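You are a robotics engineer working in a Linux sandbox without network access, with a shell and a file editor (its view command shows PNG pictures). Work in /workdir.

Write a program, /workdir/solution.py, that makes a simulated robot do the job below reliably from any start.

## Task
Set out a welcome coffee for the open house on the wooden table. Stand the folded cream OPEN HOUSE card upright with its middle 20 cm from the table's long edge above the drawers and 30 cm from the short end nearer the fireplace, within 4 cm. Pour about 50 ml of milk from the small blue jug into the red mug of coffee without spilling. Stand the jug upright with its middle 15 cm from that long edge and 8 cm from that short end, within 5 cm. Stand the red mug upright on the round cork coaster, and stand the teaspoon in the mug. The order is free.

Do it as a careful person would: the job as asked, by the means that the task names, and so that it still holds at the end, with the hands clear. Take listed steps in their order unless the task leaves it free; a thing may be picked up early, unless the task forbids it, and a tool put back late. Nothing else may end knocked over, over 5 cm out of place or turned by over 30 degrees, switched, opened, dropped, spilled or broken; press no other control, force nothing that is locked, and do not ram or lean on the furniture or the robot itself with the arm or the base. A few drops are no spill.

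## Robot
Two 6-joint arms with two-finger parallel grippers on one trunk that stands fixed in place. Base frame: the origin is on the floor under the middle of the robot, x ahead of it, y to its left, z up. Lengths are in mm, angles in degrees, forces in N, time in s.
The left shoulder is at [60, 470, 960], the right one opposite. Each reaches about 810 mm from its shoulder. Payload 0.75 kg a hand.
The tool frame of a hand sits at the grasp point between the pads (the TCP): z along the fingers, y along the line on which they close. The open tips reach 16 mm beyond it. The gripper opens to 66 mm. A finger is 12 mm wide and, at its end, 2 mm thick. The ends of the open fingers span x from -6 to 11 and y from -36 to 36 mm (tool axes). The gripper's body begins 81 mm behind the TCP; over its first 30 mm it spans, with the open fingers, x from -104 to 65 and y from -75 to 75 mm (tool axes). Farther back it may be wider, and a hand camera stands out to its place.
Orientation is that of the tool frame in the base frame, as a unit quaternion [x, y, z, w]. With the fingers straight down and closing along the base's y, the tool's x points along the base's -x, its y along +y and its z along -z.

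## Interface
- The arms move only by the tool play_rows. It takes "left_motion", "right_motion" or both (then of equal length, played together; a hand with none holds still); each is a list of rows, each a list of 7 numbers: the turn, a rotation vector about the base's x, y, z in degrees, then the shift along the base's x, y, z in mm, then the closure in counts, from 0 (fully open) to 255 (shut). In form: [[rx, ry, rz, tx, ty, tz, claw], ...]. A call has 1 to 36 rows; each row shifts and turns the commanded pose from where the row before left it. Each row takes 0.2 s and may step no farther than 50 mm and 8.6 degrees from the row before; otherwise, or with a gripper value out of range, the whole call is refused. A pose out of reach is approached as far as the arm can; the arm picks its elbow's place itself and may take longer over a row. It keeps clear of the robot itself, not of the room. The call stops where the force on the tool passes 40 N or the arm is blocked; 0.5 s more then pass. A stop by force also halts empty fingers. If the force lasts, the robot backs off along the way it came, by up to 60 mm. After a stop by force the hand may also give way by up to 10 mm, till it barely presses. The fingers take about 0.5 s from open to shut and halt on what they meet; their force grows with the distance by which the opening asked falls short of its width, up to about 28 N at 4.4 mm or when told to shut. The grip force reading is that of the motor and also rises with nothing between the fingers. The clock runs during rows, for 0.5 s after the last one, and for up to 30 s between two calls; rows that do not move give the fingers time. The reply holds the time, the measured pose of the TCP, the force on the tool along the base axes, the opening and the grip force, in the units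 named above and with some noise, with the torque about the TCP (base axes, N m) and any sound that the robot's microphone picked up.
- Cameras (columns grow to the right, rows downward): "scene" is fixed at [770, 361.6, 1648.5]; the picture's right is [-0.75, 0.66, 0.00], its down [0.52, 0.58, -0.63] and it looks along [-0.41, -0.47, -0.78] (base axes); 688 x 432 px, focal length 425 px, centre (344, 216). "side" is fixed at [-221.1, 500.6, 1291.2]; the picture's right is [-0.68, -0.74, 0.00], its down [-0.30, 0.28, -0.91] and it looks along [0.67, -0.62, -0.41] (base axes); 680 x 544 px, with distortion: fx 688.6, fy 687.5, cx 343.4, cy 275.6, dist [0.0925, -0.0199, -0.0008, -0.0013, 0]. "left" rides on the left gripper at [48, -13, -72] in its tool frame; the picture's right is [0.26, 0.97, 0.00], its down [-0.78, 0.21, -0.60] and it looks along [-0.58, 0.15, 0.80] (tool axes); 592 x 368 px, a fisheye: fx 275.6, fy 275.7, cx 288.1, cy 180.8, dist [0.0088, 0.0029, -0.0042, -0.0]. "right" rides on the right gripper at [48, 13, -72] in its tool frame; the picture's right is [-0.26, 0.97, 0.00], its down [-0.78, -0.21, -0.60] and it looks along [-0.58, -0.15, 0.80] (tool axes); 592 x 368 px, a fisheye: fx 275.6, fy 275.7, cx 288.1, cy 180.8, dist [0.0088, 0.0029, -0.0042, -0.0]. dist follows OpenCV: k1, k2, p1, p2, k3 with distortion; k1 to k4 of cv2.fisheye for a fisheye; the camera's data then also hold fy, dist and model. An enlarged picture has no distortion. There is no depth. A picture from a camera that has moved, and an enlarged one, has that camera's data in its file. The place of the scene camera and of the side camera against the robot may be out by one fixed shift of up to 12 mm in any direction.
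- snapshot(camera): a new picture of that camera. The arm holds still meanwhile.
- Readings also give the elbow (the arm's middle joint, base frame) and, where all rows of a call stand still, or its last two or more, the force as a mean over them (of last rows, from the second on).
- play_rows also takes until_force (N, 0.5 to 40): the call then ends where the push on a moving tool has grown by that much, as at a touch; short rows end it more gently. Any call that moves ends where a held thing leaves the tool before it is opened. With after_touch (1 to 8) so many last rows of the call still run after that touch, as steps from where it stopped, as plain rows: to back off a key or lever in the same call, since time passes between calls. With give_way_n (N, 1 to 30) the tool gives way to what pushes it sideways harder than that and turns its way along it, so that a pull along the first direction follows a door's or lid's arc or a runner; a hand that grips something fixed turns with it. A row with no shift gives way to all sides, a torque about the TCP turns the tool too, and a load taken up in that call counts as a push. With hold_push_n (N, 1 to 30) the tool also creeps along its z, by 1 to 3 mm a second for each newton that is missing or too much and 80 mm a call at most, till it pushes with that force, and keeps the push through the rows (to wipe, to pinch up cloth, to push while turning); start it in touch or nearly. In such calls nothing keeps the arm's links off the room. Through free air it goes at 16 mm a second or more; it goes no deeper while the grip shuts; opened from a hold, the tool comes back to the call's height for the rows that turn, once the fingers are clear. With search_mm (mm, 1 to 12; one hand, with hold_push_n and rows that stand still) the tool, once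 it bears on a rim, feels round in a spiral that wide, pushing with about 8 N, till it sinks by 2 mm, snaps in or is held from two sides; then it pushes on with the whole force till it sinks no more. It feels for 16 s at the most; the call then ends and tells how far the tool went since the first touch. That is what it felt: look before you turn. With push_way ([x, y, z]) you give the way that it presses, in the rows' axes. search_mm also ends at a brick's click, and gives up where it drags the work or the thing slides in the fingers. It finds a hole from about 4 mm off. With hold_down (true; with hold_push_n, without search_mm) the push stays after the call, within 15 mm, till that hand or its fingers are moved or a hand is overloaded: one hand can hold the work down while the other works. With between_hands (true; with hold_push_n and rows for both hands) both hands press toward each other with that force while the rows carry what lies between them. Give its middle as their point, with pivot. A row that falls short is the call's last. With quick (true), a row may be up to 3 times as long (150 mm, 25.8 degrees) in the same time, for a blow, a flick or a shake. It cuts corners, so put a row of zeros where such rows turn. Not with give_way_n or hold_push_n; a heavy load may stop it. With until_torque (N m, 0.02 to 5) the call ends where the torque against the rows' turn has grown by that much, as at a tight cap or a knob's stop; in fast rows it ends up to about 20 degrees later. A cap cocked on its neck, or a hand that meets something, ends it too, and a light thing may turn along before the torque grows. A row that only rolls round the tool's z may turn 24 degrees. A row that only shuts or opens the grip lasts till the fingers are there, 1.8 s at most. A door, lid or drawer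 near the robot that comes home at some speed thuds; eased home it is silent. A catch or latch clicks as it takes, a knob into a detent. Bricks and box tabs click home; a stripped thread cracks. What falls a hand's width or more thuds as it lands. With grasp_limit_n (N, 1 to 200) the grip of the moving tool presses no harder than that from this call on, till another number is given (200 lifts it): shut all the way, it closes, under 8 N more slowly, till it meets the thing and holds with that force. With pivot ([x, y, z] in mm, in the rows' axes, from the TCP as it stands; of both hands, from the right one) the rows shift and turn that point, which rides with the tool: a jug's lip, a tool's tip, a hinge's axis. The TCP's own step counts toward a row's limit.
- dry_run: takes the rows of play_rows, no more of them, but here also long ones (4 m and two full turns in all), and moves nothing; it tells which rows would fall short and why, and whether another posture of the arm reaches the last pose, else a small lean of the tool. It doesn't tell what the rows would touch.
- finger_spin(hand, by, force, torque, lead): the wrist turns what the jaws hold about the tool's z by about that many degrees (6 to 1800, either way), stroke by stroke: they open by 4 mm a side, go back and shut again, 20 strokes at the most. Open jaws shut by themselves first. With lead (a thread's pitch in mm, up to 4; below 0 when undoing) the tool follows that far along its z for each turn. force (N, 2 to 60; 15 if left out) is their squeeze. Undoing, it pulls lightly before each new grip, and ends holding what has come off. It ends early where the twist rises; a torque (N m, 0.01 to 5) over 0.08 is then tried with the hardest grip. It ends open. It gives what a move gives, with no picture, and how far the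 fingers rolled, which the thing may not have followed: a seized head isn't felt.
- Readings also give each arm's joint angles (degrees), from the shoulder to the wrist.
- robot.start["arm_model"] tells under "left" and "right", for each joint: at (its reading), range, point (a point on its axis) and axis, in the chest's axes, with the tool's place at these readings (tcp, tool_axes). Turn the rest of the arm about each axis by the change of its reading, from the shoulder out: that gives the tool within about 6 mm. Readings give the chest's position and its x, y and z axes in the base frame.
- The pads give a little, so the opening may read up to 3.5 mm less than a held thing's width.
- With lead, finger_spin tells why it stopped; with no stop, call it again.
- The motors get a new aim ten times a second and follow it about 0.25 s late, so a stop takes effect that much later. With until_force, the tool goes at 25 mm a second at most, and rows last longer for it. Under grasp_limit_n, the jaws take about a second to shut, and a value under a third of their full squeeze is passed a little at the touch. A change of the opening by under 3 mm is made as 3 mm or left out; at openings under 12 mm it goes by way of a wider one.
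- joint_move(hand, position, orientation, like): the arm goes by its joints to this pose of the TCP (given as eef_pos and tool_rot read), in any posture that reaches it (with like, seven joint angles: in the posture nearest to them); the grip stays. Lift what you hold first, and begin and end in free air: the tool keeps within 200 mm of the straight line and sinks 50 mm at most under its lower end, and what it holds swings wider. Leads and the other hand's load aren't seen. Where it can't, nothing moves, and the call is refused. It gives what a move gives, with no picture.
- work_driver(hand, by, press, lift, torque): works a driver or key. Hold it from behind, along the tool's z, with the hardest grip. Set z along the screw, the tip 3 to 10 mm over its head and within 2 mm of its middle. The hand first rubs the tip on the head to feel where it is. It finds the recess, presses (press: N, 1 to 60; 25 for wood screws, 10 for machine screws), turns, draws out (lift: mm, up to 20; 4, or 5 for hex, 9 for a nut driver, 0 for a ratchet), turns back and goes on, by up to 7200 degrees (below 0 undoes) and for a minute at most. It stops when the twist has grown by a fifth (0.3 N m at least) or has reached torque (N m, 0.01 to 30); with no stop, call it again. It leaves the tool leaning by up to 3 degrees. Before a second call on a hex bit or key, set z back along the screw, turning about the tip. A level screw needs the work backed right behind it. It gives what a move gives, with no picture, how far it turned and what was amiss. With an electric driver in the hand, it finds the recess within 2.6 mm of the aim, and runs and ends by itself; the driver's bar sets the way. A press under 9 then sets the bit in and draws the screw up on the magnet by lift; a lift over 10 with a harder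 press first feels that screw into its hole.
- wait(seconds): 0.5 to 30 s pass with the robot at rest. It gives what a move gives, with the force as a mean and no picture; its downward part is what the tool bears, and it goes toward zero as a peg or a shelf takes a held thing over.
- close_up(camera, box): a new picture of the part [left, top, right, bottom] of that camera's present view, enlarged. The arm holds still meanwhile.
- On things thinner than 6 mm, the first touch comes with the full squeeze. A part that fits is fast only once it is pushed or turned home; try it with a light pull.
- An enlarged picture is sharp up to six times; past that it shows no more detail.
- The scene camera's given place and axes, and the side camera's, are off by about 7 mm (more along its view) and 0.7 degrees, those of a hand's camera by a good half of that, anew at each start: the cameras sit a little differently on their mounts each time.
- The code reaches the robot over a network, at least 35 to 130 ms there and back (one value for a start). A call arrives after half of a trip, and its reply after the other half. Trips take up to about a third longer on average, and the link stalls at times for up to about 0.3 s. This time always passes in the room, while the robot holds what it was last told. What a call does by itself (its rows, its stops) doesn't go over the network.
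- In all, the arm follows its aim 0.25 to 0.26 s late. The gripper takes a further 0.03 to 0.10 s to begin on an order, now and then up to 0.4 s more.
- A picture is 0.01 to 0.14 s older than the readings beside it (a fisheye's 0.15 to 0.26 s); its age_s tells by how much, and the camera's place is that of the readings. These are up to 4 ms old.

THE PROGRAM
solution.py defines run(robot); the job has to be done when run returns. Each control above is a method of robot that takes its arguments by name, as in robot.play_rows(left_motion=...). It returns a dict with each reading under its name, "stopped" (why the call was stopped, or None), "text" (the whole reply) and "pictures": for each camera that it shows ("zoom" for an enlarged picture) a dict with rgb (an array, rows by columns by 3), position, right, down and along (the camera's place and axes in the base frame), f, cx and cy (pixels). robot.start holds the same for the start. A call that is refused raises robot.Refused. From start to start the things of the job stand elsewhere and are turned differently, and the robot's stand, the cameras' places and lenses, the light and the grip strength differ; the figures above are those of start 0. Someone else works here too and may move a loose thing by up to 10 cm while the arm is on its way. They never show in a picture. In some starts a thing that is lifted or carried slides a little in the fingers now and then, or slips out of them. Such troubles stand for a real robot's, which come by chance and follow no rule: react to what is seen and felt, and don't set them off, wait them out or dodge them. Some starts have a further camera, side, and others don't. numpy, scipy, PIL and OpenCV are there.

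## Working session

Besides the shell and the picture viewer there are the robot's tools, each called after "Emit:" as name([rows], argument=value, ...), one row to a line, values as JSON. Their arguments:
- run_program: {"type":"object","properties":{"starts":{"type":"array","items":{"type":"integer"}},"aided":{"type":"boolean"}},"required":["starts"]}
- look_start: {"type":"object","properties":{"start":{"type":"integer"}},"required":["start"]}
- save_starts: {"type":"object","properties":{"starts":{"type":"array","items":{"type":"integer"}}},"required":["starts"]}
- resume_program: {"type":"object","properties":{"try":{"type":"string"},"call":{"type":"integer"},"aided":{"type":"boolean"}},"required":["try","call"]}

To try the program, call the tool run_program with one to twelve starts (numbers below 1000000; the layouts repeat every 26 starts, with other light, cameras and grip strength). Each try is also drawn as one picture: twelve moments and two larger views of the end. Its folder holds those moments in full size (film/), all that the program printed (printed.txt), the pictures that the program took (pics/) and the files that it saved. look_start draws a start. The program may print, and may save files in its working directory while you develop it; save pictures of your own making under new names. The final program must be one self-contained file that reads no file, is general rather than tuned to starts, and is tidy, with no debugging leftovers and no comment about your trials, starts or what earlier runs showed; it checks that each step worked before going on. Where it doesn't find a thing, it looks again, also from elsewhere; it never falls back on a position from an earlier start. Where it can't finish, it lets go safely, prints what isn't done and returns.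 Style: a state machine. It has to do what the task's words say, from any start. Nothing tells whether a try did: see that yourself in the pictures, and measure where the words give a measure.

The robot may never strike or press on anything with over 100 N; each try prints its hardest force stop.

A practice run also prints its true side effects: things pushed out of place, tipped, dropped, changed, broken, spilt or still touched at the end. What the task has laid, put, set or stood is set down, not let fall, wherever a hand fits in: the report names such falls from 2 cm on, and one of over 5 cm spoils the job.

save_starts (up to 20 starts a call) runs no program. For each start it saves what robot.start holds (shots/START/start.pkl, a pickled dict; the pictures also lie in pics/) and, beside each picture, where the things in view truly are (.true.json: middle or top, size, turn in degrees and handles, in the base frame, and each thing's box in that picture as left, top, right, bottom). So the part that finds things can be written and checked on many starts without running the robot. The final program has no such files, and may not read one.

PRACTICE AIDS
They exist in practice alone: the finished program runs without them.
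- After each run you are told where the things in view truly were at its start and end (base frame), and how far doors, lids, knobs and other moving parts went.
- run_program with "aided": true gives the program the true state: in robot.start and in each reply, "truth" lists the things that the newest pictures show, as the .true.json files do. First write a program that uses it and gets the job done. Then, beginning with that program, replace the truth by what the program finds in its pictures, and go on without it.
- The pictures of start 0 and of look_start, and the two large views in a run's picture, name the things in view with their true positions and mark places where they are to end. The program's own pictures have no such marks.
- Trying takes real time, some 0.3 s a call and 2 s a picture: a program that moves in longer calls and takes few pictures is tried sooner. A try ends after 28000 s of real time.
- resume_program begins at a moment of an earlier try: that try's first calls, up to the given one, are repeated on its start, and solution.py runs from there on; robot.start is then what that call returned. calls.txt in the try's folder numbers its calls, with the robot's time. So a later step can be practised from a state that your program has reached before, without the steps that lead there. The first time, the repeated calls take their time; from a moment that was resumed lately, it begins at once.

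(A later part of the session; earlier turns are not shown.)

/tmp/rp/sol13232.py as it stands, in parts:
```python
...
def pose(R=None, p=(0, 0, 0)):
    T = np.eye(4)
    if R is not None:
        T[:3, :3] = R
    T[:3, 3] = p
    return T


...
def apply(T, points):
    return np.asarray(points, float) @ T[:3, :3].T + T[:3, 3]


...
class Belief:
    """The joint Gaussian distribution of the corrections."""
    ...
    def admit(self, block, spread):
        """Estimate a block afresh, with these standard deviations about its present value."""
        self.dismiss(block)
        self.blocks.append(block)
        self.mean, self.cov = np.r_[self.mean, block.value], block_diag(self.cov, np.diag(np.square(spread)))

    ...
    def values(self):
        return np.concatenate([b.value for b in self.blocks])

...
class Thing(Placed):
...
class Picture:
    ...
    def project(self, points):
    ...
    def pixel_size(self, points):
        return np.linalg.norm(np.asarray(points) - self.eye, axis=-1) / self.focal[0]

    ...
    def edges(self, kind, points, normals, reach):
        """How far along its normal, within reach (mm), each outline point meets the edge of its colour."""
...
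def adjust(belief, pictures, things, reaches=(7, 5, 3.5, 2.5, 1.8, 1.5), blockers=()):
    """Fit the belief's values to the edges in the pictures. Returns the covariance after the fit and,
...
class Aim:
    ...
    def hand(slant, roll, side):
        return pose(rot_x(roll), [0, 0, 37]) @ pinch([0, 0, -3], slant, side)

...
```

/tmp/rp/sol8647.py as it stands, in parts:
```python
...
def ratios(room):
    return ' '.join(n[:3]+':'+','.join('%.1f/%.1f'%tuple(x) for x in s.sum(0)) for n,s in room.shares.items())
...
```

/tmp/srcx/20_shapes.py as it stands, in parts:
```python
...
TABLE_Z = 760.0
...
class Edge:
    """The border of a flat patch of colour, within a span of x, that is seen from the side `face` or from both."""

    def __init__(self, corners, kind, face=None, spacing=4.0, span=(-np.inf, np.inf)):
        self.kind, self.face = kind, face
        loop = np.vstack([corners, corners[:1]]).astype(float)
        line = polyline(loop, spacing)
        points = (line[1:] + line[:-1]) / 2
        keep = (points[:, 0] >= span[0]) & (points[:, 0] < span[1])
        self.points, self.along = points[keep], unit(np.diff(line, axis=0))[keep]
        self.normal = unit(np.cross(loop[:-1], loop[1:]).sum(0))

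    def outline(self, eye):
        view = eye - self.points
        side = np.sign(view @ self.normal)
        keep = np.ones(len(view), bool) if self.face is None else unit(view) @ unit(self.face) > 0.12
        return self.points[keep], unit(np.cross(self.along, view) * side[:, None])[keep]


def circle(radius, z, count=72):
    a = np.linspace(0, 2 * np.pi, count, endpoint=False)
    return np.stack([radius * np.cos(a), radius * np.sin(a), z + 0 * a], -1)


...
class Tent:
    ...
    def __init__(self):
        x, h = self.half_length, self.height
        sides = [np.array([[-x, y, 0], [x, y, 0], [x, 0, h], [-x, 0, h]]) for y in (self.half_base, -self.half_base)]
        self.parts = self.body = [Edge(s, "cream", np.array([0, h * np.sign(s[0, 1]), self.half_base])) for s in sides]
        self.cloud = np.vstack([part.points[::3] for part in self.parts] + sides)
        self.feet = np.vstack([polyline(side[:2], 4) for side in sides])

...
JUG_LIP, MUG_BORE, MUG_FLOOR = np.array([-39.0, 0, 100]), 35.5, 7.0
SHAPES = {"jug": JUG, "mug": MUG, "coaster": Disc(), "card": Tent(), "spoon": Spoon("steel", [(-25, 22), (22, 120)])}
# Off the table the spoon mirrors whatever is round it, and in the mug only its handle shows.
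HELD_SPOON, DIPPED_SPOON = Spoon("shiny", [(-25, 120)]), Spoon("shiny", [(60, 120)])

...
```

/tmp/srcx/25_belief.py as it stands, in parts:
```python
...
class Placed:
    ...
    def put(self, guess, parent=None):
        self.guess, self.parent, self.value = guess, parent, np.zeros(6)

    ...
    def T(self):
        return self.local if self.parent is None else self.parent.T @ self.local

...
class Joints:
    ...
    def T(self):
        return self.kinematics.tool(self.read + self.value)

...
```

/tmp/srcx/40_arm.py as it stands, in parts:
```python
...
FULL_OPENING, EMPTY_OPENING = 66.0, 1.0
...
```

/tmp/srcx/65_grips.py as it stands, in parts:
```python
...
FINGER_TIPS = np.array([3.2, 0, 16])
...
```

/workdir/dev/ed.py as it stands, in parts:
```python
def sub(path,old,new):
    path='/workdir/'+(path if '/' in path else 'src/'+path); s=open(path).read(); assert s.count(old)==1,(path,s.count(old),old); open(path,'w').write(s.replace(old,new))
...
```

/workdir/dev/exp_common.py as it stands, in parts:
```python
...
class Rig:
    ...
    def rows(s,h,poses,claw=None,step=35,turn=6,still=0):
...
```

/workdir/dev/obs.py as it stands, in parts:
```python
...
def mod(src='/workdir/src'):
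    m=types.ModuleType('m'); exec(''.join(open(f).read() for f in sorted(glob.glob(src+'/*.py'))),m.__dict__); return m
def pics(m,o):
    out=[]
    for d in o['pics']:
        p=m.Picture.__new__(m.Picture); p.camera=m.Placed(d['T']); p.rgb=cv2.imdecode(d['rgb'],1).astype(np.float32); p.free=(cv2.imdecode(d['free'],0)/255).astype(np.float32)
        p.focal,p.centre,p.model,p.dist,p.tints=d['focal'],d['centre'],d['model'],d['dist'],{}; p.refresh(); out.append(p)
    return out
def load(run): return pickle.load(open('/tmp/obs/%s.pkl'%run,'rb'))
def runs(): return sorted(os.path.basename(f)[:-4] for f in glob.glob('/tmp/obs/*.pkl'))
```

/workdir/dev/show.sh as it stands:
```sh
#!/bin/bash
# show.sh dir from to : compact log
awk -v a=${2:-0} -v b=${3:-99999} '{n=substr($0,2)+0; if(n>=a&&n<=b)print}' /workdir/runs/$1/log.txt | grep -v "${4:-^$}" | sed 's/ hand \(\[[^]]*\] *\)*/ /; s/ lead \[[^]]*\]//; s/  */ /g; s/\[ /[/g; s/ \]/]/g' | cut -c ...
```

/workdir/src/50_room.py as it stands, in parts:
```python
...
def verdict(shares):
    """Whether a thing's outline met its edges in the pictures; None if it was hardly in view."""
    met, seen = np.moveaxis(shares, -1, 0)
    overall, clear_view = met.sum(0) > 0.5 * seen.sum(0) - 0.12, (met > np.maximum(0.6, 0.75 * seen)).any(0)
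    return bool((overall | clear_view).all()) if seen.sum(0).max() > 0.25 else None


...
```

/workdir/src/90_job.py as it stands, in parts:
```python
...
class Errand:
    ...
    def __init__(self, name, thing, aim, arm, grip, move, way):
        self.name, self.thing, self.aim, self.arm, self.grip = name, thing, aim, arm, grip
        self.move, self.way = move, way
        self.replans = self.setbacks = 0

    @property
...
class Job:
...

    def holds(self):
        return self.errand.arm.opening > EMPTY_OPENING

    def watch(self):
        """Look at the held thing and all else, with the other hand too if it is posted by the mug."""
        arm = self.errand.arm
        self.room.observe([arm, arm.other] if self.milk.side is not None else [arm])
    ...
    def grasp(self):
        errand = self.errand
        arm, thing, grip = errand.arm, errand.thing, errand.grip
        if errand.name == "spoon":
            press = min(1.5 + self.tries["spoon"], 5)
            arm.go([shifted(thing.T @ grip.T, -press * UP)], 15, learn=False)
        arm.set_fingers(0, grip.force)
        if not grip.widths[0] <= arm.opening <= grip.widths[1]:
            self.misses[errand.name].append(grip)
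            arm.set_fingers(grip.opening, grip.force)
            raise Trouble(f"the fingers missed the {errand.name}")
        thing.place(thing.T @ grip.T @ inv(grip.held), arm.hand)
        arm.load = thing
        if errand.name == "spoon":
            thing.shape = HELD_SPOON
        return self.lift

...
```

```bash
cd /workdir && for f in runs/02[6-8]_start*/printed.txt; do echo "$f: $(grep -c 'not where' $f) | $(grep -v 'not where' $f | cut -c1-60 | tr '\n' ';')"; done | cut -c1-330; dev/show.sh 028_start297 105 176 'go [0-9]* calls' | cut -c1-170
```

```text
runs/026_start261/printed.txt: 0 | The coffee is set out (56 ml of milk poured);
runs/026_start263/printed.txt: 0 | The coffee is set out (49 ml of milk poured);
runs/026_start264/printed.txt: 0 | carry: the left arm was stopped: stopped in row 6 (left hand;The coffee is set out (51 ml of milk poured);
runs/026_start267/printed.txt: 0 | The coffee is set out (51 ml of milk poured);
runs/026_start269/printed.txt: 1 | the jug has slid in the fingers;The coffee is set out (49 ml of milk poured);
runs/026_start283/printed.txt: 0 | The coffee is set out (49 ml of milk poured);
runs/026_start284/printed.txt: 0 | approach: the left arm was stopped: stopped in row 3 (left h;The coffee is set out (50 ml of milk poured);
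runs/026_start285/printed.txt: 0 | The coffee is set out (50 ml of milk poured);
runs/027_start272/printed.txt: 1 | carry: the left arm was stopped: stopped in row 7 (left hand;The coffee is set out (55 ml of milk poured);
runs/027_start273/printed.txt: 0 | carry: the left arm was stopped: stopped in row 12 (left han;The coffee is set out (52 ml of milk poured);
runs/027_start275/printed.txt: 0 | The coffee is set out (49 ml of milk poured);
runs/027_start282/printed.txt: 0 | carry: the left arm was stopped: stopped in row 5 (left hand;The coffee is set out (49 ml of milk poured);
runs/027_start286/printed.txt: 0 | carry: the left arm was stopped: stopped in row 8 (left hand;lift: the right arm was stopped: stopped in row 7 (right han;the card has slid in the fingers;the card has slid in the fingers;The coffee is set out (50 ml of milk poured);
runs/027_start288/printed.txt: 0 | The coffee is set out (50 ml of milk poured);
runs/027_start291/printed.txt: 0 | carry: the left arm was stopped: stopped in row 9 (left hand;the card has slid in the fingers;The coffee is set out (49 ml of milk poured);
runs/027_start296/printed.txt: 0 | The coffee is set out (81 ml of milk poured);
runs/028_start274/printed.txt: 0 | (side camera hidden);carry: the right arm was stopped: stopped in row 10 (right h;carry: the left arm was stopped: stopped in row 1 (left hand;the jug has slid in the fingers;The coffee is set out (51 ml of milk poured);
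runs/028_start276/printed.txt: 1 | (side camera hidden);The coffee is set out (51 ml of milk poured);
runs/028_start277/printed.txt: 0 | (side camera hidden);The coffee is set out (49 ml of milk poured);
runs/028_start279/printed.txt: 0 | (side camera hidden);The coffee is set out (48 ml of milk poured);
runs/028_start296/printed.txt: 0 | (side camera hidden);The coffee is set out (51 ml of milk poured);
runs/028_start297/printed.txt: 2 | (side camera hidden);carry: the right arm was stopped: stopped in row 7 (right ha;lower: the right arm was stopped: stopped in row 8 (right ha;carry: the right arm was stopped: stopped in row 4 (right ha;The coffee is set out (49 ml of milk poured);
[105 196] fit car+:1.1/1.7,0.7/1.0 coa+:1.0/1.0 jug+:0.5/0.6,1.0/1.0 mug+:0.8/1.4,1.5/1.6,0.9/1.0
[105 196] dipped turn 25 slope 31 [79.1 9.] False
[105 196] obs r 
[105 196] == inspect spoon cpu 37
[107 199] fit car+:0.7/1.0,0.7/1.0 coa+:1.0/1.0 jug+:0.9/1.0,1.0/1.0 mug+:0.7/1.0,0.9/1.0,0.9/1.0
[107 199] obs 
[107 199] == choose cpu 37
[107 199] errand card right aim lean 0 at [3.2 0. 50.] leeway 30 move 0 0 s
[107 199] == approach card cpu 37
[108 201] fingers (40,) -> 40.0
[112 205] fit car+:0.7/1.2,0.9/1.6 coa+:1.0/1.0 jug+:0.9/1.0,1.0/1.0 mug+:1.0/1.3,1.0/1.0,1.0/1.1
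[112 205] obs r 
[117 209] fit car+:0.4/0.7,0.8/1.3 coa+:1.0/1.0 jug+:0.9/1.0,1.0/1.0 mug+:0.8/1.2,1.0/1.0,0.9/1.0
[117 209] obs r 
[122 214] fit car!:0.3/0.6,0.4/1.2 coa+:1.0/1.0 jug+:0.9/1.0,1.0/1.0 mug+:0.8/1.1,1.0/1.0,0.9/1.0
[123 214] seek card True 0.36 -> 0.39 [0.1 -0. 177.3 4. 0. -0.1] lean 0.0 z 0.0
[124 214] fit car!:0.3/1.2,0.3/0.6 coa+:1.0/1.0 jug+:0.9/1.0,1.0/1.0 mug+:0.8/1.1,0.9/1.0,0.9/1.0
[124 214] obs r missing {'card'}
[124 214] == withdraw card cpu 40
[128 220] fit car+:0.8/1.3,1.0/1.6 coa+:1.0/1.0 jug+:0.9/1.0,1.0/1.0 mug+:1.0/1.4,1.0/1.0,1.1/1.1
[128 220] obs r 
[128 220] == inspect card cpu 40
[130 223] fit car+:0.7/1.0,0.7/1.0 coa+:1.0/1.0 jug+:0.9/1.0,1.0/1.0 mug+:0.7/1.0,0.9/1.0,0.9/1.0
[130 223] obs 
[130 223] == choose cpu 40
[130 223] errand card right aim lean 0 at [3.2 0. 50.] leeway 30 move 0 0 s
[130 223] == approach card cpu 40
[131 225] fingers (40,) -> 40.0
[135 229] fit car+:0.8/1.3,0.9/1.7 coa+:1.0/1.0 jug+:0.9/1.0,1.0/1.0 mug+:1.0/1.3,1.0/1.0,1.0/1.1
[135 229] obs r 
[140 233] fit car+:0.4/0.7,0.9/1.3 coa+:1.0/1.0 jug+:0.9/1.0,1.0/1.0 mug+:0.9/1.2,1.0/1.0,0.9/1.0
[140 233] obs r 
[145 237] fit car!:0.3/0.6,0.4/1.2 coa+:1.0/1.0 jug+:0.9/1.0,1.0/1.0 mug+:0.8/1.1,0.9/1.0,0.9/1.0
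[146 237] seek card True 0.37 -> 0.39 [0.1 -0. 177. 4. 0. -0.1] lean 0.0 z 0.0
[147 237] fit car!:0.4/1.2,0.3/0.6 coa+:1.0/1.0 jug+:0.9/1.0,1.0/1.0 mug+:0.8/1.1,0.9/1.0,0.8/1.0
[147 237] obs r missing {'card'}
[147 237] == withdraw card cpu 43
[151 243] fit car+:0.7/1.0,0.9/1.5 coa+:1.0/1.0 jug+:0.9/1.0,1.0/1.0 mug+:0.9/1.3,0.9/1.0,1.0/1.0
[151 243] obs r 
[151 243] == inspect card cpu 43
[153 246] fit car+:0.7/1.0,0.7/1.0 coa+:1.0/1.0 jug+:0.9/1.0,1.0/1.0 mug+:0.7/1.0,0.9/1.0,0.9/1.0
[153 246] obs 
[153 246] == choose cpu 43
[153 246] errand card right aim lean 0 at [3.2 0. 50.] leeway 30 move 0 0 s
[153 246] == approach card cpu 44
[154 248] fingers (40,) -> 40.0
[158 252] fit car+:0.7/1.2,1.0/1.7 coa+:1.0/1.0 jug+:0.9/1.0,1.0/1.0 mug+:1.0/1.3,0.9/1.0,1.0/1.0
[158 252] obs r 
[163 256] fit car+:0.5/0.8,0.8/1.3 coa+:1.0/1.0 jug+:0.9/1.0,1.0/1.0 mug+:0.9/1.2,1.0/1.0,0.9/1.0
[163 256] obs r 
[172 265] fit car!:0.3/0.6,0.4/1.2 coa+:1.0/1.0 jug+:0.9/1.0,1.0/1.0 mug+:0.8/1.1,1.0/1.0,0.9/1.0
[173 265] seek card True 0.38 -> 0.40 [-0. -0.1 9.3 -0. -8. -0.1] lean 0.0 z 0.0
[174 265] fit car+:0.3/0.8,0.2/0.3 coa+:1.0/1.0 jug+:0.9/1.0,1.0/1.0 mug+:0.7/1.1,0.9/1.0,0.8/1.0
[174 265] obs r 
[176 271] == grasp card cpu 46
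```

```bash
cd /workdir && python -c "
import cv2,numpy as np
ims=[cv2.imread('runs/028_start297/v%03d.jpg'%k) for k in (117,124)]
w=max(i.shape[1] for i in ims)
cv2.imwrite('/tmp/a.png',cv2.resize(np.vstack([np.pad(i,((0,0),(0,w-i.shape[1]),(0,0))) for i in ims]),None,fx=1.25,fy=1.25))"
```

```text
(no output)
```

View /tmp/a.png

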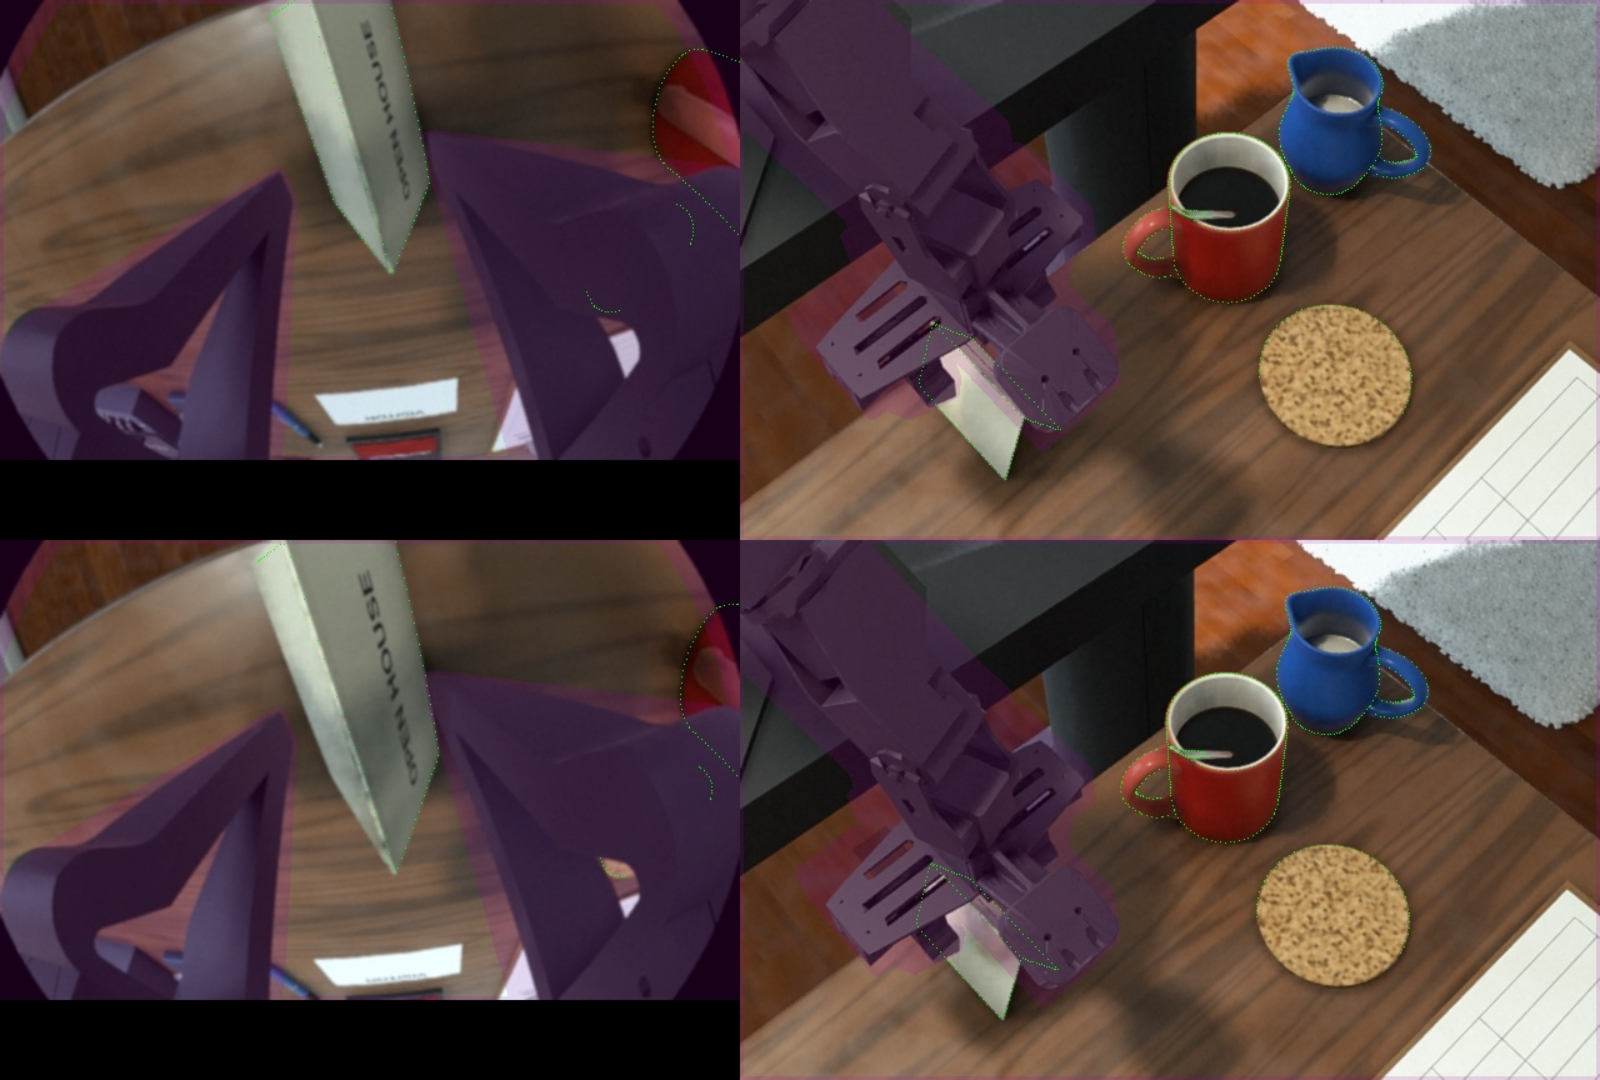

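```bash
cd /workdir && ls dev/ /tmp/obs | head -120; cat dev/obs.py dev/ed.py; ls shots | wc -l
```

```text
/tmp/obs:
023_start213.pkl
023_start218.pkl
023_start222.pkl
023_start225.pkl
023_start227.pkl
023_start52.pkl
024_start266.pkl
024_start268.pkl
024_start269.pkl
024_start278.pkl
024_start280.pkl
024_start281.pkl
026_start261.pkl
026_start263.pkl
026_start264.pkl
026_start267.pkl
026_start269.pkl
026_start283.pkl
026_start284.pkl
026_start285.pkl

dev/:
base.py
c1.py
c2.py
c3.py
calls.pkl
common.py
d1.py
d2.py
d3.py
d4.py
data.py
dbg.py
dips
e1.py
e10.py
e2.py
e3.py
e4.py
e5.py
e6.py
e7.py
e8.py
e9.py
ed.py
exp_common.py
f1.py
fing.py
fit0.py
herr.pkl
herr.py
herr2.py
hooks.py
lay.py
lev.py
lev2.py
lib.py
log.txt
m1.png
m2.png
m_jug.png
m_mug.png
mont.py
noside.py
o0.txt
o1.txt
o2.txt
obs.py
p1.py
p2.py
p3.py
p4.py
p5.py
p6.py
plot.py
q1.py
q2.py
q3.py
q4.py
q5.py
q6.py
q7.py
q8.py
q9.py
r1.py
replay.py
s1.py
s2.py
s3.py
shape.py
shape2.py
show.sh
summ.py
t1.py
t2.py
t3.py
t4.py
t_lev.py
t_lev2.py
t_lev3.py
t_tmp.py
t_yaw.py
t_yaw2.py
t_yaw3.py
t_yaw4.py
views
z1.py
import pickle, glob, types, sys, os, cv2, numpy as np
def mod(src='/workdir/src'):
    m=types.ModuleType('m'); exec(''.join(open(f).read() for f in sorted(glob.glob(src+'/*.py'))),m.__dict__); return m
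def pics(m,o):
    out=[]
    for d in o['pics']:
        p=m.Picture.__new__(m.Picture); p.camera=m.Placed(d['T']); p.rgb=cv2.imdecode(d['rgb'],1).astype(np.float32); p.free=(cv2.imdecode(d['free'],0)/255).astype(np.float32)
        p.focal,p.centre,p.model,p.dist,p.tints=d['focal'],d['centre'],d['model'],d['dist'],{}; p.refresh(); out.append(p)
    return out
def load(run): return pickle.load(open('/tmp/obs/%s.pkl'%run,'rb'))
def runs(): return sorted(os.path.basename(f)[:-4] for f in glob.glob('/tmp/obs/*.pkl'))
def sub(path,old,new):
    path='/workdir/'+(path if '/' in path else 'src/'+path); s=open(path).read(); assert s.count(old)==1,(path,s.count(old),old); open(path,'w').write(s.replace(old,new))
def between(path,start,end,new):
    path='/workdir/'+(path if '/' in path else 'src/'+path); s=open(path).read(); assert s.count(start)==1,(path,s.count(start),start); a=s.index(start); b=s.index(end,a+len(start)) if end else len(s); open(path,'w').write(s[:a]+new+s[b:])
60
```

```bash
cd /workdir && cp -r src /tmp/src_028 && cat dev/t_yaw4.py | head -40; cat dev/replay.py; cd dev; python -c "
from obs import *
o=load('026_start261'); print(len(o), {k:(type(v) if k=='pics' else v) for k,v in o[20].items()})"
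```

```text
from obs import *
m=mod(); import itertools
for run in sys.argv[1:]:
  bad=n=0
  for o in load(run):
    if not o['pics']: continue
    P=pics(m,o)
    things={k:m.Thing(m.SHAPES[k],T) for k,(T,par) in o['things'].items() if k!='spoon'}
    for name in ('mug','jug'):
        if name not in o['sighted'] or name not in things: continue
        b=m.Belief(); b.admit(things[name],m.ON_TABLE)
        cov,sh=m.adjust(b,P,[things[name]],(2,1.5),blockers=[t for t in things.values() if t.shape.height>30]); n+=1
        if m.verdict(sh[0]) is False: print('V',run,o['n'],name,o['things'][name][1],' '.join('%.2f/%.2f'%tuple(x) for x in sh[0][:,-1]))
    if o['things'].get('spoon',(0,0))[1]=='mug':
        M=o['things']['mug'][0]; L=m.inv(M)@o['things']['spoon'][0]; turn=m.bearing(L[:3,0])
        sw,sl=np.array(list(itertools.product(range(-180,180,3),range(22,35,3)))).T
        poses=M@list(map(m.spoon_in_mug,turn+sw,sl)); each=np.array([m.handle_shows(p,poses) for p in P]); sc=each.sum(0)-np.abs(sl-31)/60
        near=np.abs(sw)<=12; k=np.where(near,sc,-9).argmax(); f=np.where(np.abs(sw)>24,sc,-9).argmax()
        print('S',run,o['n'],o['things']['mug'][1],'near %3d %2d %.2f'%(sw[k],sl[k],sc[k]),np.round(each[:,k],2),'far %4d %2d %.2f'%(sw[f],sl[f],sc[f]),np.round(each[:,f],2),'!!' if sc[f]>sc[k]+0.1 else '')
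"""replay a recorded try offline: replay(dir, stop) -> module with H.job; solution = current src (+hooks) or the run's own"""
import pickle, types, sys, glob, os, cv2, numpy as np
class Halt(Exception): pass
class Refused(Exception): pass
def unpack(r):
    r=dict(r); r['pictures']={c:{**d,'rgb':cv2.imdecode(d['rgb'],1)} for c,d in r['pictures'].items()}; return r
def load_calls(d):
    out=[]
    with open(d+'/calls.pkl','rb') as f:
        while True:
            try: out.append(pickle.load(f))
            except EOFError: return out[0] if isinstance(out[0],list) else out
class Fake:
    Refused=Refused
    def __init__(s,calls,stop): s.calls=calls; s.k=0; s.stop=stop; s.start=unpack(calls[0][2])
    def __getattr__(s,control):
        def call(**a):
            if s.k+1>=len(s.calls) or s.stop is not None and s.k>=s.stop: raise Halt('stop at %d'%s.k)
            c,args,reply=s.calls[s.k+1]
            if c!=control or args.get('camera')!=a.get('camera'): raise Halt('diverged at %d: %s %s, recorded %s %s'%(s.k+1,control,a.get('camera'),c,args.get('camera')))
            s.k+=1
            if isinstance(reply,str): raise Refused(reply)
            return unpack(reply)
        return call
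def module(d=None):
    src=open(d+'/solution.py').read() if d else ''.join(open(f).read() for f in sorted(glob.glob('/workdir/src/*.py')))+open('/workdir/dev/hooks.py').read()
    m=types.ModuleType('sol'); sys.modules['sol']=m; os.makedirs('/tmp/rp',exist_ok=True); name='/tmp/rp/sol%d.py'%os.getpid(); open(name,'w').write(src); exec(compile(src,name,'exec'),m.__dict__); return m
def replay(d,stop=None,own=True,dumps=False,prepare=None):
    m=module(d if own else None); m.H.record=False; m.H.dumps=dumps; m.H.out='/tmp/rp'
    m.fake=Fake(load_calls(d),stop)
    if prepare: prepare(m)
    try: m.run(m.fake)
    except Halt as e: print(e); m.tb=e.__traceback__
    return m
def frames(m):
    tb=m.tb; out={}
    while tb: out[tb.tb_frame.f_code.co_name]=tb.tb_frame.f_locals; tb=tb.tb_next
    return out
65 {'n': 155, 'near': 1, 'errand': 'mug', 'sighted': {'coaster', 'mug', 'card', 'jug'}, 'missing': set(), 'things': {'card': (array([[-9.72965267e-01, -2.30949653e-01, -9.19936203e-04,
         5.29131125e+02],
       [ 2.30948555e-01, -9.72965270e-01,  1.16141885e-03,
        -2.20738931e+00],
       [-1.16329526e-03,  9.17562264e-04,  9.99998902e-01,
         7.59969629e+02],
       [ 0.00000000e+00,  0.00000000e+00,  0.00000000e+00,
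         1.00000000e+00]]), 'table'), 'coaster': (array([[ 9.99999729e-01,  7.36186808e-04, -1.50848703e-06,
         4.58969263e+02],
       [-7.36187231e-04,  9.99999683e-01, -3.02909894e-04,
         2.03978822e+02],
       [ 1.28548829e-06,  3.02910922e-04,  9.99999954e-01,
         7.59968696e+02],
       [ 0.00000000e+00,  0.00000000e+00,  0.00000000e+00,
         1.00000000e+00]]), 'table'), 'jug': (array([[-6.54629033e-01, -7.55949519e-01,  1.07438496e-03,
         2.76026460e+02],
       [ 7.55949306e-01, -6.54629811e-01, -6.77015790e-04,
         1.76075501e+02],
       [ 1.21511419e-03,  3.68986374e-04,  9.99999194e-01,
         7.60004220e+02],
       [ 0.00000000e+00,  0.00000000e+00,  0.00000000e+00,
         1.00000000e+00]]), 'table'), 'mug': (array([[ 5.87348969e-01, -8.09333529e-01,  6.53714250e-04,
         3.85601454e+02],
       [ 8.09333357e-01,  5.87347623e-01, -1.51218082e-03,
         6.23259426e+01],
       [ 8.39901131e-04,  1.41725060e-03,  9.99998643e-01,
         7.59983110e+02],
       [ 0.00000000e+00,  0.00000000e+00,  0.00000000e+00,
         1.00000000e+00]]), 'table'), 'spoon': (array([[ 4.81006924e-01, -3.60298031e-01, -7.99260701e-01,
         3.81309280e+02],
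       [ 1.84271315e-01,  9.32835794e-01, -3.09615024e-01,
         6.06307373e+01],
       [ 8.57132674e-01,  1.64615059e-03,  5.15093068e-01,
         7.81175643e+02],
       [ 0.00000000e+00,  0.00000000e+00,  0.00000000e+00,
         1.00000000e+00]]), 'mug')}, 'pics': <class 'list'>}
```

```bash
cd /workdir/dev && cat > t_tmp.py <<'EOF'
from ed import *
sub('20_shapes.py','''def circle(radius, z, count=72):''','''class Leaf(Edge):
    """One side of a card that is folded along x. The fold is an outline only while the other side is turned away."""

    def outline(self, eye):
        points, normals = super().outline(eye)
        keep = (np.abs(points[:, 1]) > 0.01) | ((eye - points) @ (self.face * [1, -1, 1]) < 0)
        return points[keep], normals[keep]


def circle(radius, z, count=72):''')
sub('20_shapes.py','''[Edge(s, "cream", np.array''','''[Leaf(s, "cream", np.array''')
sub('90_job.py','''        self.replans = self.setbacks = 0
''','''        self.replans = self.setbacks = self.width = 0
''')
sub('90_job.py','''    def holds(self):
        return self.errand.arm.opening > EMPTY_OPENING
''','''    def holds(self):
        """Whether the thing is in the fingers. One that has slipped down on the table may have its very top there."""
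        arm, thing = self.errand.arm, self.errand.thing
        low = apply(arm.hand.T, FINGER_TIPS)[2] < TABLE_Z + thing.shape.height + 10
        return arm.opening > (self.errand.width / 2 if low else EMPTY_OPENING)
''')
sub('90_job.py','''        arm.load = thing
''','''        arm.load, errand.width = thing, arm.opening
''')
EOF
python t_tmp.py
cat > t_card.py <<'EOF'
from obs import *
import collections
M={'old':mod('/tmp/src_028'),'new':mod()}
stat=collections.defaultdict(collections.Counter); ratios=collections.defaultdict(list); mv=collections.defaultdict(list)
for run in sys.argv[1:]:
  for o in load(run):
    if not o['pics'] or 'card' not in o['sighted'] or o['errand']!='card': continue
    for sidecam in (1,0):
      for tag,m in M.items():
        P=pics(m,o)
        if not sidecam: P=P[:o['near']+1]
        held=o['things']['card'][1]!='table'
        for case,off in (('true',(0,0)),('along',(25,0)),('across',(0,15))):
            things={k:m.Thing(m.SHAPES[k],T) for k,(T,par) in o['things'].items() if k!='spoon'}
            c=things['card']; c.put(c.T@m.pose(None,[*off,0])); T0=c.T
            b=m.Belief(); b.admit(c,m.IN_HAND if held else m.ON_TABLE)
            cov,sh=m.adjust(b,P,[c],blockers=[t for t in things.values() if t.shape.height>30])
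            v=m.verdict(sh[0]); err=np.linalg.norm(c.at-o['things']['card'][0][:3,3])
            stat[(sidecam,held,case,tag)][v if case=='true' or err>6 else 'conv']+=1
            if case=='true': ratios[(sidecam,held,tag)].append(sh[0][...,0].sum()/max(sh[0][...,1].sum(),1e-6)); mv[(sidecam,held,tag)].append(err)
for k in sorted(stat): print(k,dict(stat[k]))
for k in sorted(ratios): print(k,np.round(np.percentile(ratios[k],[0,5,25,50]),2),'move',np.round(np.percentile(mv[k],[50,90,100]),1))
EOF
export OMP_NUM_THREADS=1; (time python t_card.py $(python -c "
from obs import *; print(*runs()[:10])") > o1.txt) 2>&1 | grep real & python t_card.py $(python -c "
from obs import *; print(*runs()[10:])") > o2.txt; wait; paste o1.txt o2.txt | column -t -s$'\t'
```

```text
real	1m8.077sbash: column: command not found
```

```bash
cd /workdir/dev && paste -d'|' o1.txt <(sed 's/^([^)]*)//' o2.txt)
```

```text
(0, False, 'across', 'new') {False: 55, 'conv': 24, None: 1}| {False: 39, 'conv': 6, True: 1}
(0, False, 'across', 'old') {False: 68, 'conv': 8, None: 1, True: 3}| {False: 38, 'conv': 4, True: 4}
(0, False, 'along', 'new') {'conv': 38, False: 30, True: 12}| {'conv': 31, True: 10, False: 5}
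(0, False, 'along', 'old') {'conv': 35, False: 34, True: 11}| {'conv': 30, False: 13, True: 3}
(0, False, 'true', 'new') {True: 80}| {True: 46}
(0, False, 'true', 'old') {True: 76, False: 4}| {True: 45, False: 1}
(0, True, 'across', 'new') {False: 53, True: 2, 'conv': 10, None: 1}| {False: 39, 'conv': 4, True: 1}
(0, True, 'across', 'old') {False: 57, True: 5, 'conv': 3, None: 1}| {False: 43, 'conv': 1}
(0, True, 'along', 'new') {True: 44, False: 21, 'conv': 1}| {True: 36, False: 6, 'conv': 2}
(0, True, 'along', 'old') {False: 29, True: 37}| {True: 30, False: 12, 'conv': 2}
(0, True, 'true', 'new') {True: 66}| {True: 44}
(0, True, 'true', 'old') {True: 66}| {True: 44}
(1, False, 'across', 'new') {False: 23, 'conv': 57}| {False: 34, 'conv': 12}
(1, False, 'across', 'old') {False: 45, 'conv': 35}| {False: 41, 'conv': 5}
(1, False, 'along', 'new') {'conv': 28, False: 36, True: 16}| {'conv': 25, True: 11, False: 10}
(1, False, 'along', 'old') {'conv': 26, False: 41, True: 13}| {'conv': 22, True: 8, False: 16}
(1, False, 'true', 'new') {True: 80}| {True: 46}
(1, False, 'true', 'old') {True: 80}| {True: 46}
(1, True, 'across', 'new') {False: 35, 'conv': 27, True: 4}| {False: 36, 'conv': 8}
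(1, True, 'across', 'old') {False: 44, 'conv': 19, True: 3}| {False: 38, 'conv': 6}
(1, True, 'along', 'new') {False: 32, True: 34}| {True: 28, False: 13, 'conv': 3}
(1, True, 'along', 'old') {False: 38, True: 28}| {True: 24, False: 17, 'conv': 3}
(1, True, 'true', 'new') {True: 66}| {True: 44}
(1, True, 'true', 'old') {True: 66}| {True: 44}
(0, False, 'new') [0.63 0.77 0.92 0.97] move [0.1 0.8 2. ]| [0.76 0.86 0.94 0.97] move [0.1 0.4 1.1]
(0, False, 'old') [0.57 0.6  0.68 0.75] move [0.1 0.5 2. ]| [0.58 0.62 0.7  0.75] move [0.1 0.4 1.1]
(0, True, 'new') [0.56 0.76 0.95 0.97] move [0.2 1.3 2.9]| [0.73 0.75 0.89 0.95] move [0.3 0.8 1.5]
(0, True, 'old') [0.56 0.61 0.73 0.8 ] move [0.2 0.9 2.9]| [0.57 0.61 0.72 0.86] move [0.3 0.8 3.6]
(1, False, 'new') [0.71 0.82 0.9  0.96] move [0.  0.1 0.5]| [0.8  0.85 0.94 0.97] move [0.  0.1 0.3]
(1, False, 'old') [0.55 0.65 0.75 0.8 ] move [0.  0.1 0.2]| [0.66 0.7  0.76 0.79] move [0.  0.1 0.1]
(1, True, 'new') [0.74 0.8  0.93 0.97] move [0.  0.1 0.9]| [0.74 0.82 0.9  0.95] move [0.  0.1 1. ]
(1, True, 'old') [0.61 0.67 0.77 0.82] move [0.  0.  0.1]| [0.64 0.71 0.77 0.83] move [0.  0.1 0.1]
```

```bash
cd /workdir/dev && rm -rf /tmp/src_leaf && cp -r ../src /tmp/src_leaf && cat > t_tmp.py <<'EOF'
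from ed import *
sub('20_shapes.py','''        keep = (points[:, 0] >= span[0]) & (points[:, 0] < span[1])''','''        keep = (np.abs(points[:, 0]) >= span[0]) & (np.abs(points[:, 0]) < span[1])''')
sub('20_shapes.py','''within a span of x, that''','''within a span of |x|, that''')
sub('20_shapes.py','''span=(-np.inf, np.inf)''','''span=(0, np.inf)''')
sub('20_shapes.py','''[(-25, 22), (22, 120)]''','''[(0, 22), (22, 120)]''')
sub('20_shapes.py','''[(-25, 120)]''','''[(0, 120)]''')
sub('20_shapes.py','''        self.parts = self.body = [Leaf(s, "cream", np.array([0, h * np.sign(s[0, 1]), self.half_base])) for s in sides]
''','''        self.parts = self.body = [Leaf(side, "cream", np.array([0, h * np.sign(side[0, 1]), self.half_base]), span=span)
                                  for side in sides for span in ((0, x - 0.1), (x - 0.1, np.inf))]
''')
EOF
python t_tmp.py; sed -i "s#M={'old':mod('/tmp/src_028'),'new':mod()}#M={'new':mod()}#" t_card.py
cat >> t_card.py <<'EOF'
EOF
sed -i "s#^            if case=='true': ratios#            if case=='true' and v is not True: print('V',run,o['n'],sidecam,held,' '.join('%.2f/%.2f'%tuple(x) for x in sh[0].sum(0)),file=sys.stderr)\n&#" t_card.py
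cat > par.sh <<'EOF'
export OMP_NUM_THREADS=1; python $1 $(python -c "
from obs import *; print(*runs()[:10])") > o1.txt & python $1 $(python -c "
from obs import *; print(*runs()[10:])") > o2.txt; wait; paste -d'|' o1.txt <(sed 's/^([^)]*)//' o2.txt)
EOF
bash par.sh t_card.py
```

```text
(0, False, 'across', 'new') {False: 55, 'conv': 24, None: 1}| {False: 40, 'conv': 6}
(0, False, 'along', 'new') {'conv': 38, False: 41, True: 1}| {'conv': 31, False: 15}
(0, False, 'true', 'new') {True: 77, False: 3}| {True: 46}
(0, True, 'across', 'new') {False: 53, True: 2, 'conv': 10, None: 1}| {False: 40, 'conv': 4}
(0, True, 'along', 'new') {False: 62, 'conv': 1, True: 3}| {False: 38, True: 4, 'conv': 2}
(0, True, 'true', 'new') {True: 64, False: 2}| {True: 40, False: 4}
(1, False, 'across', 'new') {False: 23, 'conv': 57}| {False: 34, 'conv': 12}
(1, False, 'along', 'new') {'conv': 28, False: 52}| {'conv': 25, False: 21}
(1, False, 'true', 'new') {True: 79, False: 1}| {True: 46}
(1, True, 'across', 'new') {False: 36, 'conv': 27, True: 3}| {False: 36, 'conv': 8}
(1, True, 'along', 'new') {False: 66}| {False: 41, 'conv': 3}
(1, True, 'true', 'new') {True: 64, False: 2}| {True: 42, False: 2}
(0, False, 'new') [0.64 0.79 0.92 0.97] move [0.1 0.8 2. ]| [0.8  0.85 0.94 0.97] move [0.1 0.4 1.1]
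(0, True, 'new') [0.58 0.82 0.95 0.97] move [0.2 1.3 2.9]| [0.79 0.81 0.9  0.95] move [0.3 0.8 1.5]
(1, False, 'new') [0.74 0.83 0.9  0.96] move [0.  0.1 0.5]| [0.8  0.86 0.94 0.96] move [0.  0.1 0.3]
(1, True, 'new') [0.75 0.85 0.93 0.97] move [0.  0.1 0.9]| [0.73 0.83 0.9  0.95] move [0.  0.1 1. ]V 024_start281 170 0 True 0.24/0.76 0.53/0.53 0.72/0.72 0.68/0.68
V 024_start281 180 0 True 0.26/0.77 0.53/0.60 0.72/0.72 0.64/0.64
V 024_start281 187 1 True 0.26/0.77 0.60/0.60 1.41/1.43 1.36/1.36
V 024_start281 187 0 True 0.24/0.76 0.60/0.60 0.72/0.72 0.64/0.64
V 024_start281 197 1 True 0.24/0.76 0.60/0.60 1.41/1.43 1.36/1.36
V 024_start281 197 0 True 0.24/0.76 0.60/0.60 0.72/0.72 0.64/0.64
V 023_start222 239 0 False 0.62/0.62 0.86/0.86 0.02/0.33 0.46/0.50
V 023_start52 389 1 True 0.00/0.53 0.47/0.67 1.02/1.02 1.04/1.14
V 023_start52 389 0 True 0.00/0.47 0.47/0.67 0.26/0.26 0.18/0.18
V 023_start52 395 1 True 0.00/0.33 0.67/0.73 0.91/0.91 1.07/1.07
V 023_start52 395 0 True 0.07/0.47 0.73/0.73 0.20/0.22 0.25/0.25
V 024_start266 140 1 False 0.21/1.00 0.96/1.00 2.07/2.07 2.00/2.04
V 024_start266 140 0 False 0.21/1.00 0.96/1.00 1.07/1.11 1.54/1.54
V 024_start266 195 0 False 0.38/1.00 0.96/1.00 1.44/1.48 1.29/1.29
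```

```bash
cd /workdir/dev && cat > t_v.py <<'EOF'
from obs import *
m=mod(); rows=[]
for run,n in (('024_start281',187),('023_start222',239),('023_start52',389),('024_start266',140)):
    o=[o for o in load(run) if o['n']==n][0]; P=pics(m,o); c=m.Thing(m.SHAPES['card'],o['things']['card'][0]); row=[]
    for p in P:
        im=np.clip(p.rgb[:,:,::-1],0,255).astype(np.uint8).copy(); im[p.free<0.5]=im[p.free<0.5]*0.85+[25,0,25]
        for part,q,nn in c.outline(p.eye):
            off,met,seen=p.edges(part.kind,q,nn,1.5); ok=met&(np.abs(off)<2.5*np.hypot(0.5*p.pixel_size(q),0.35))
            for u,a,s in zip(np.round(p.project(q)).astype(int),ok,seen):
                if s: cv2.circle(im,tuple(map(int,u)),1,(0,255,0) if a else (0,0,255),-1)
        u=p.project(c.cloud); mid=np.clip((u.max(0)+u.min(0))/2,0,im.shape[1::-1]); h=min(np.ptp(u,axis=0).max()/2+20,200)
        A=np.array([[190/h,0,190-mid[0]*190/h],[0,190/h,190-mid[1]*190/h]]); row.append(cv2.warpAffine(im,A,(380,380)))
    rows.append(np.hstack((row+[np.zeros((380,380,3),np.uint8)]*3)[:3]))
cv2.imwrite('/tmp/a.png',np.vstack([np.hstack(rows[:2]),np.hstack(rows[2:])]))
EOF
python t_v.py
```

```text
(no output)
```

View /tmp/a.png

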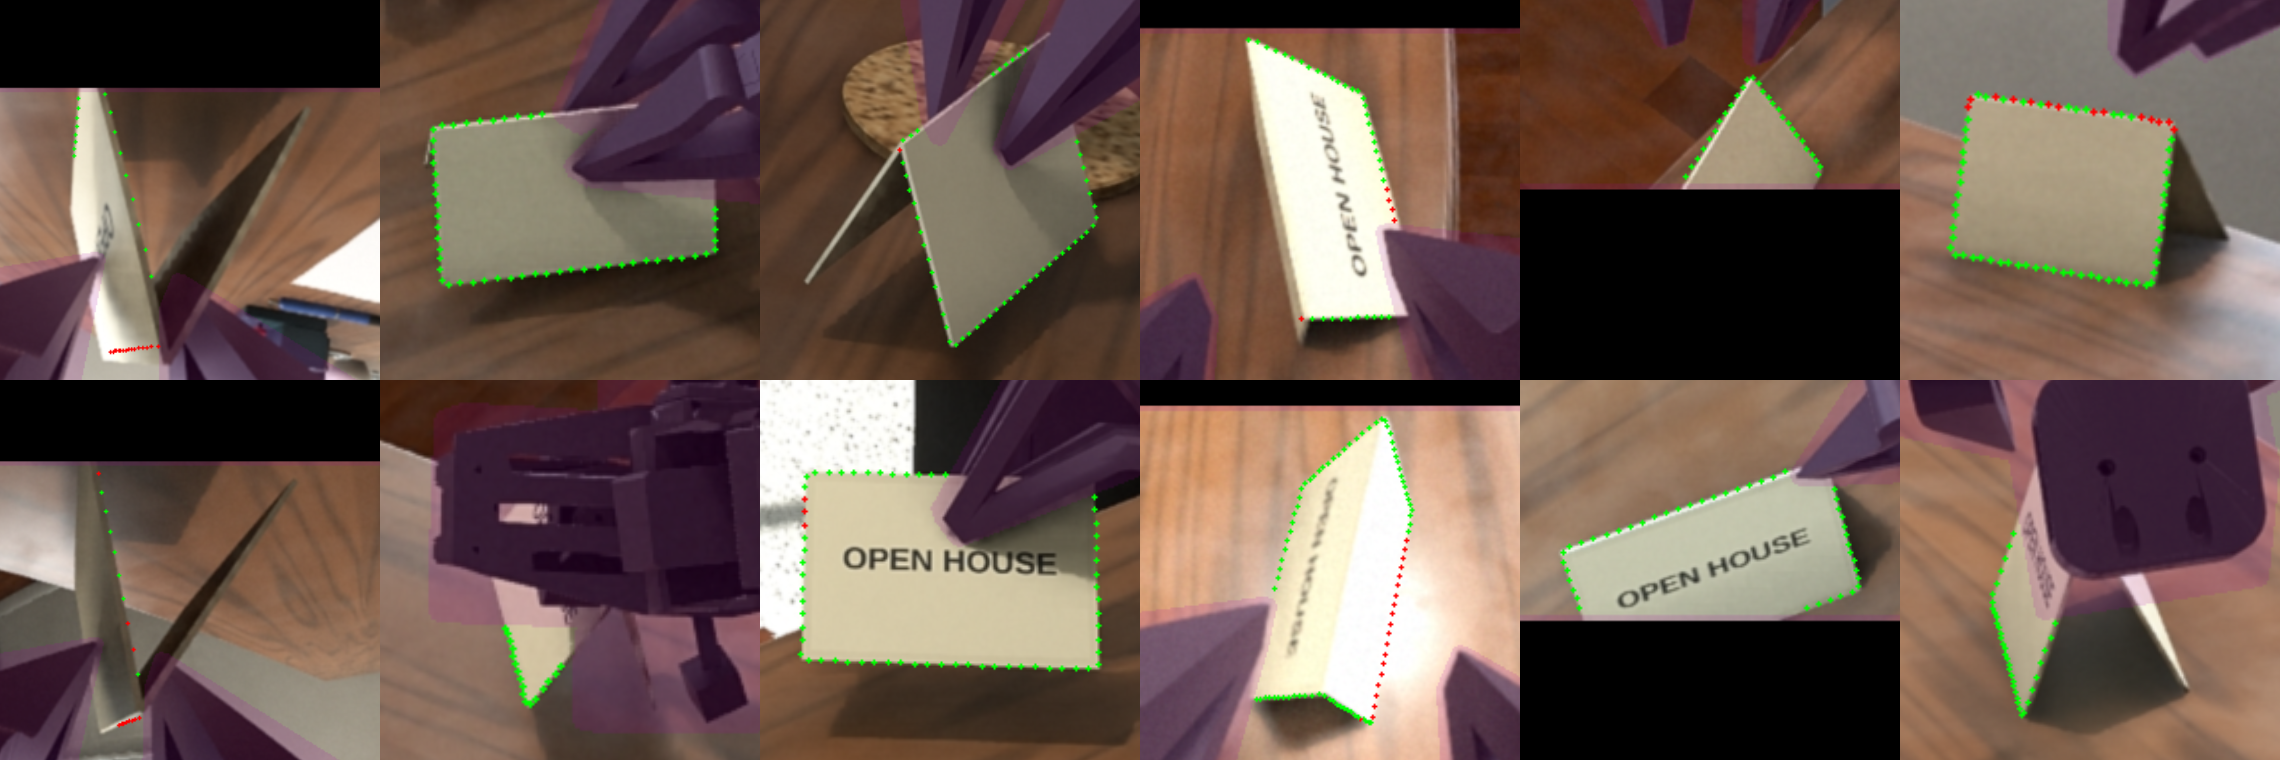

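```bash
cd /workdir/dev && cat > t_tmp.py <<'EOF'
from ed import *
sub('20_shapes.py','''        self.parts = self.body = [Leaf(side, "cream", np.array([0, h * np.sign(side[0, 1]), self.half_base]), span=span)
                                  for side in sides for span in ((0, x - 0.1), (x - 0.1, np.inf))]
        self.cloud = np.vstack([part.points[::3] for part in self.parts] + sides)
''','''        # Only its ends tell whether the card has slid along its ridge, so they are parts of their own as well.
        self.parts = self.body = [Leaf(side, "cream", np.array([0, h * np.sign(side[0, 1]), self.half_base]), span=span)
                                  for span in ((0, np.inf), (x - 0.1, np.inf)) for side in sides]
        self.cloud = np.vstack([part.points[::3] for part in self.parts[:2]] + sides)
''')
EOF
python t_tmp.py; bash par.sh t_card.py
```

```text
(0, False, 'across', 'new') {False: 55, 'conv': 24, None: 1}| {'conv': 8, False: 37, True: 1}
(0, False, 'along', 'new') {'conv': 36, False: 42, True: 2}| {'conv': 32, False: 14}
(0, False, 'true', 'new') {True: 80}| {True: 46}
(0, True, 'across', 'new') {False: 54, True: 2, 'conv': 9, None: 1}| {False: 42, 'conv': 2}
(0, True, 'along', 'new') {False: 59, True: 4, 'conv': 1, None: 2}| {False: 37, True: 5, 'conv': 2}
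(0, True, 'true', 'new') {True: 66}| {True: 44}
(1, False, 'across', 'new') {False: 26, 'conv': 54}| {False: 35, 'conv': 11}
(1, False, 'along', 'new') {'conv': 29, False: 51}| {'conv': 28, False: 18}
(1, False, 'true', 'new') {True: 80}| {True: 46}
(1, True, 'across', 'new') {False: 28, 'conv': 33, True: 5}| {False: 33, 'conv': 11}
(1, True, 'along', 'new') {False: 64, 'conv': 2}| {False: 39, True: 1, 'conv': 4}
(1, True, 'true', 'new') {True: 66}| {True: 44}
(0, False, 'new') [0.65 0.79 0.92 0.97] move [0.1 0.9 2.1]| [0.79 0.84 0.92 0.97] move [0.1 0.5 1.1]
(0, True, 'new') [0.66 0.84 0.95 0.97] move [0.2 1.4 3.6]| [0.79 0.85 0.89 0.95] move [0.3 0.9 1.4]
(1, False, 'new') [0.74 0.81 0.92 0.95] move [0.  0.1 0.4]| [0.8  0.87 0.93 0.96] move [0.  0.1 0.5]
(1, True, 'new') [0.79 0.87 0.94 0.97] move [0.1 0.2 1.7]| [0.71 0.84 0.92 0.94] move [0.  0.2 1.2]
```

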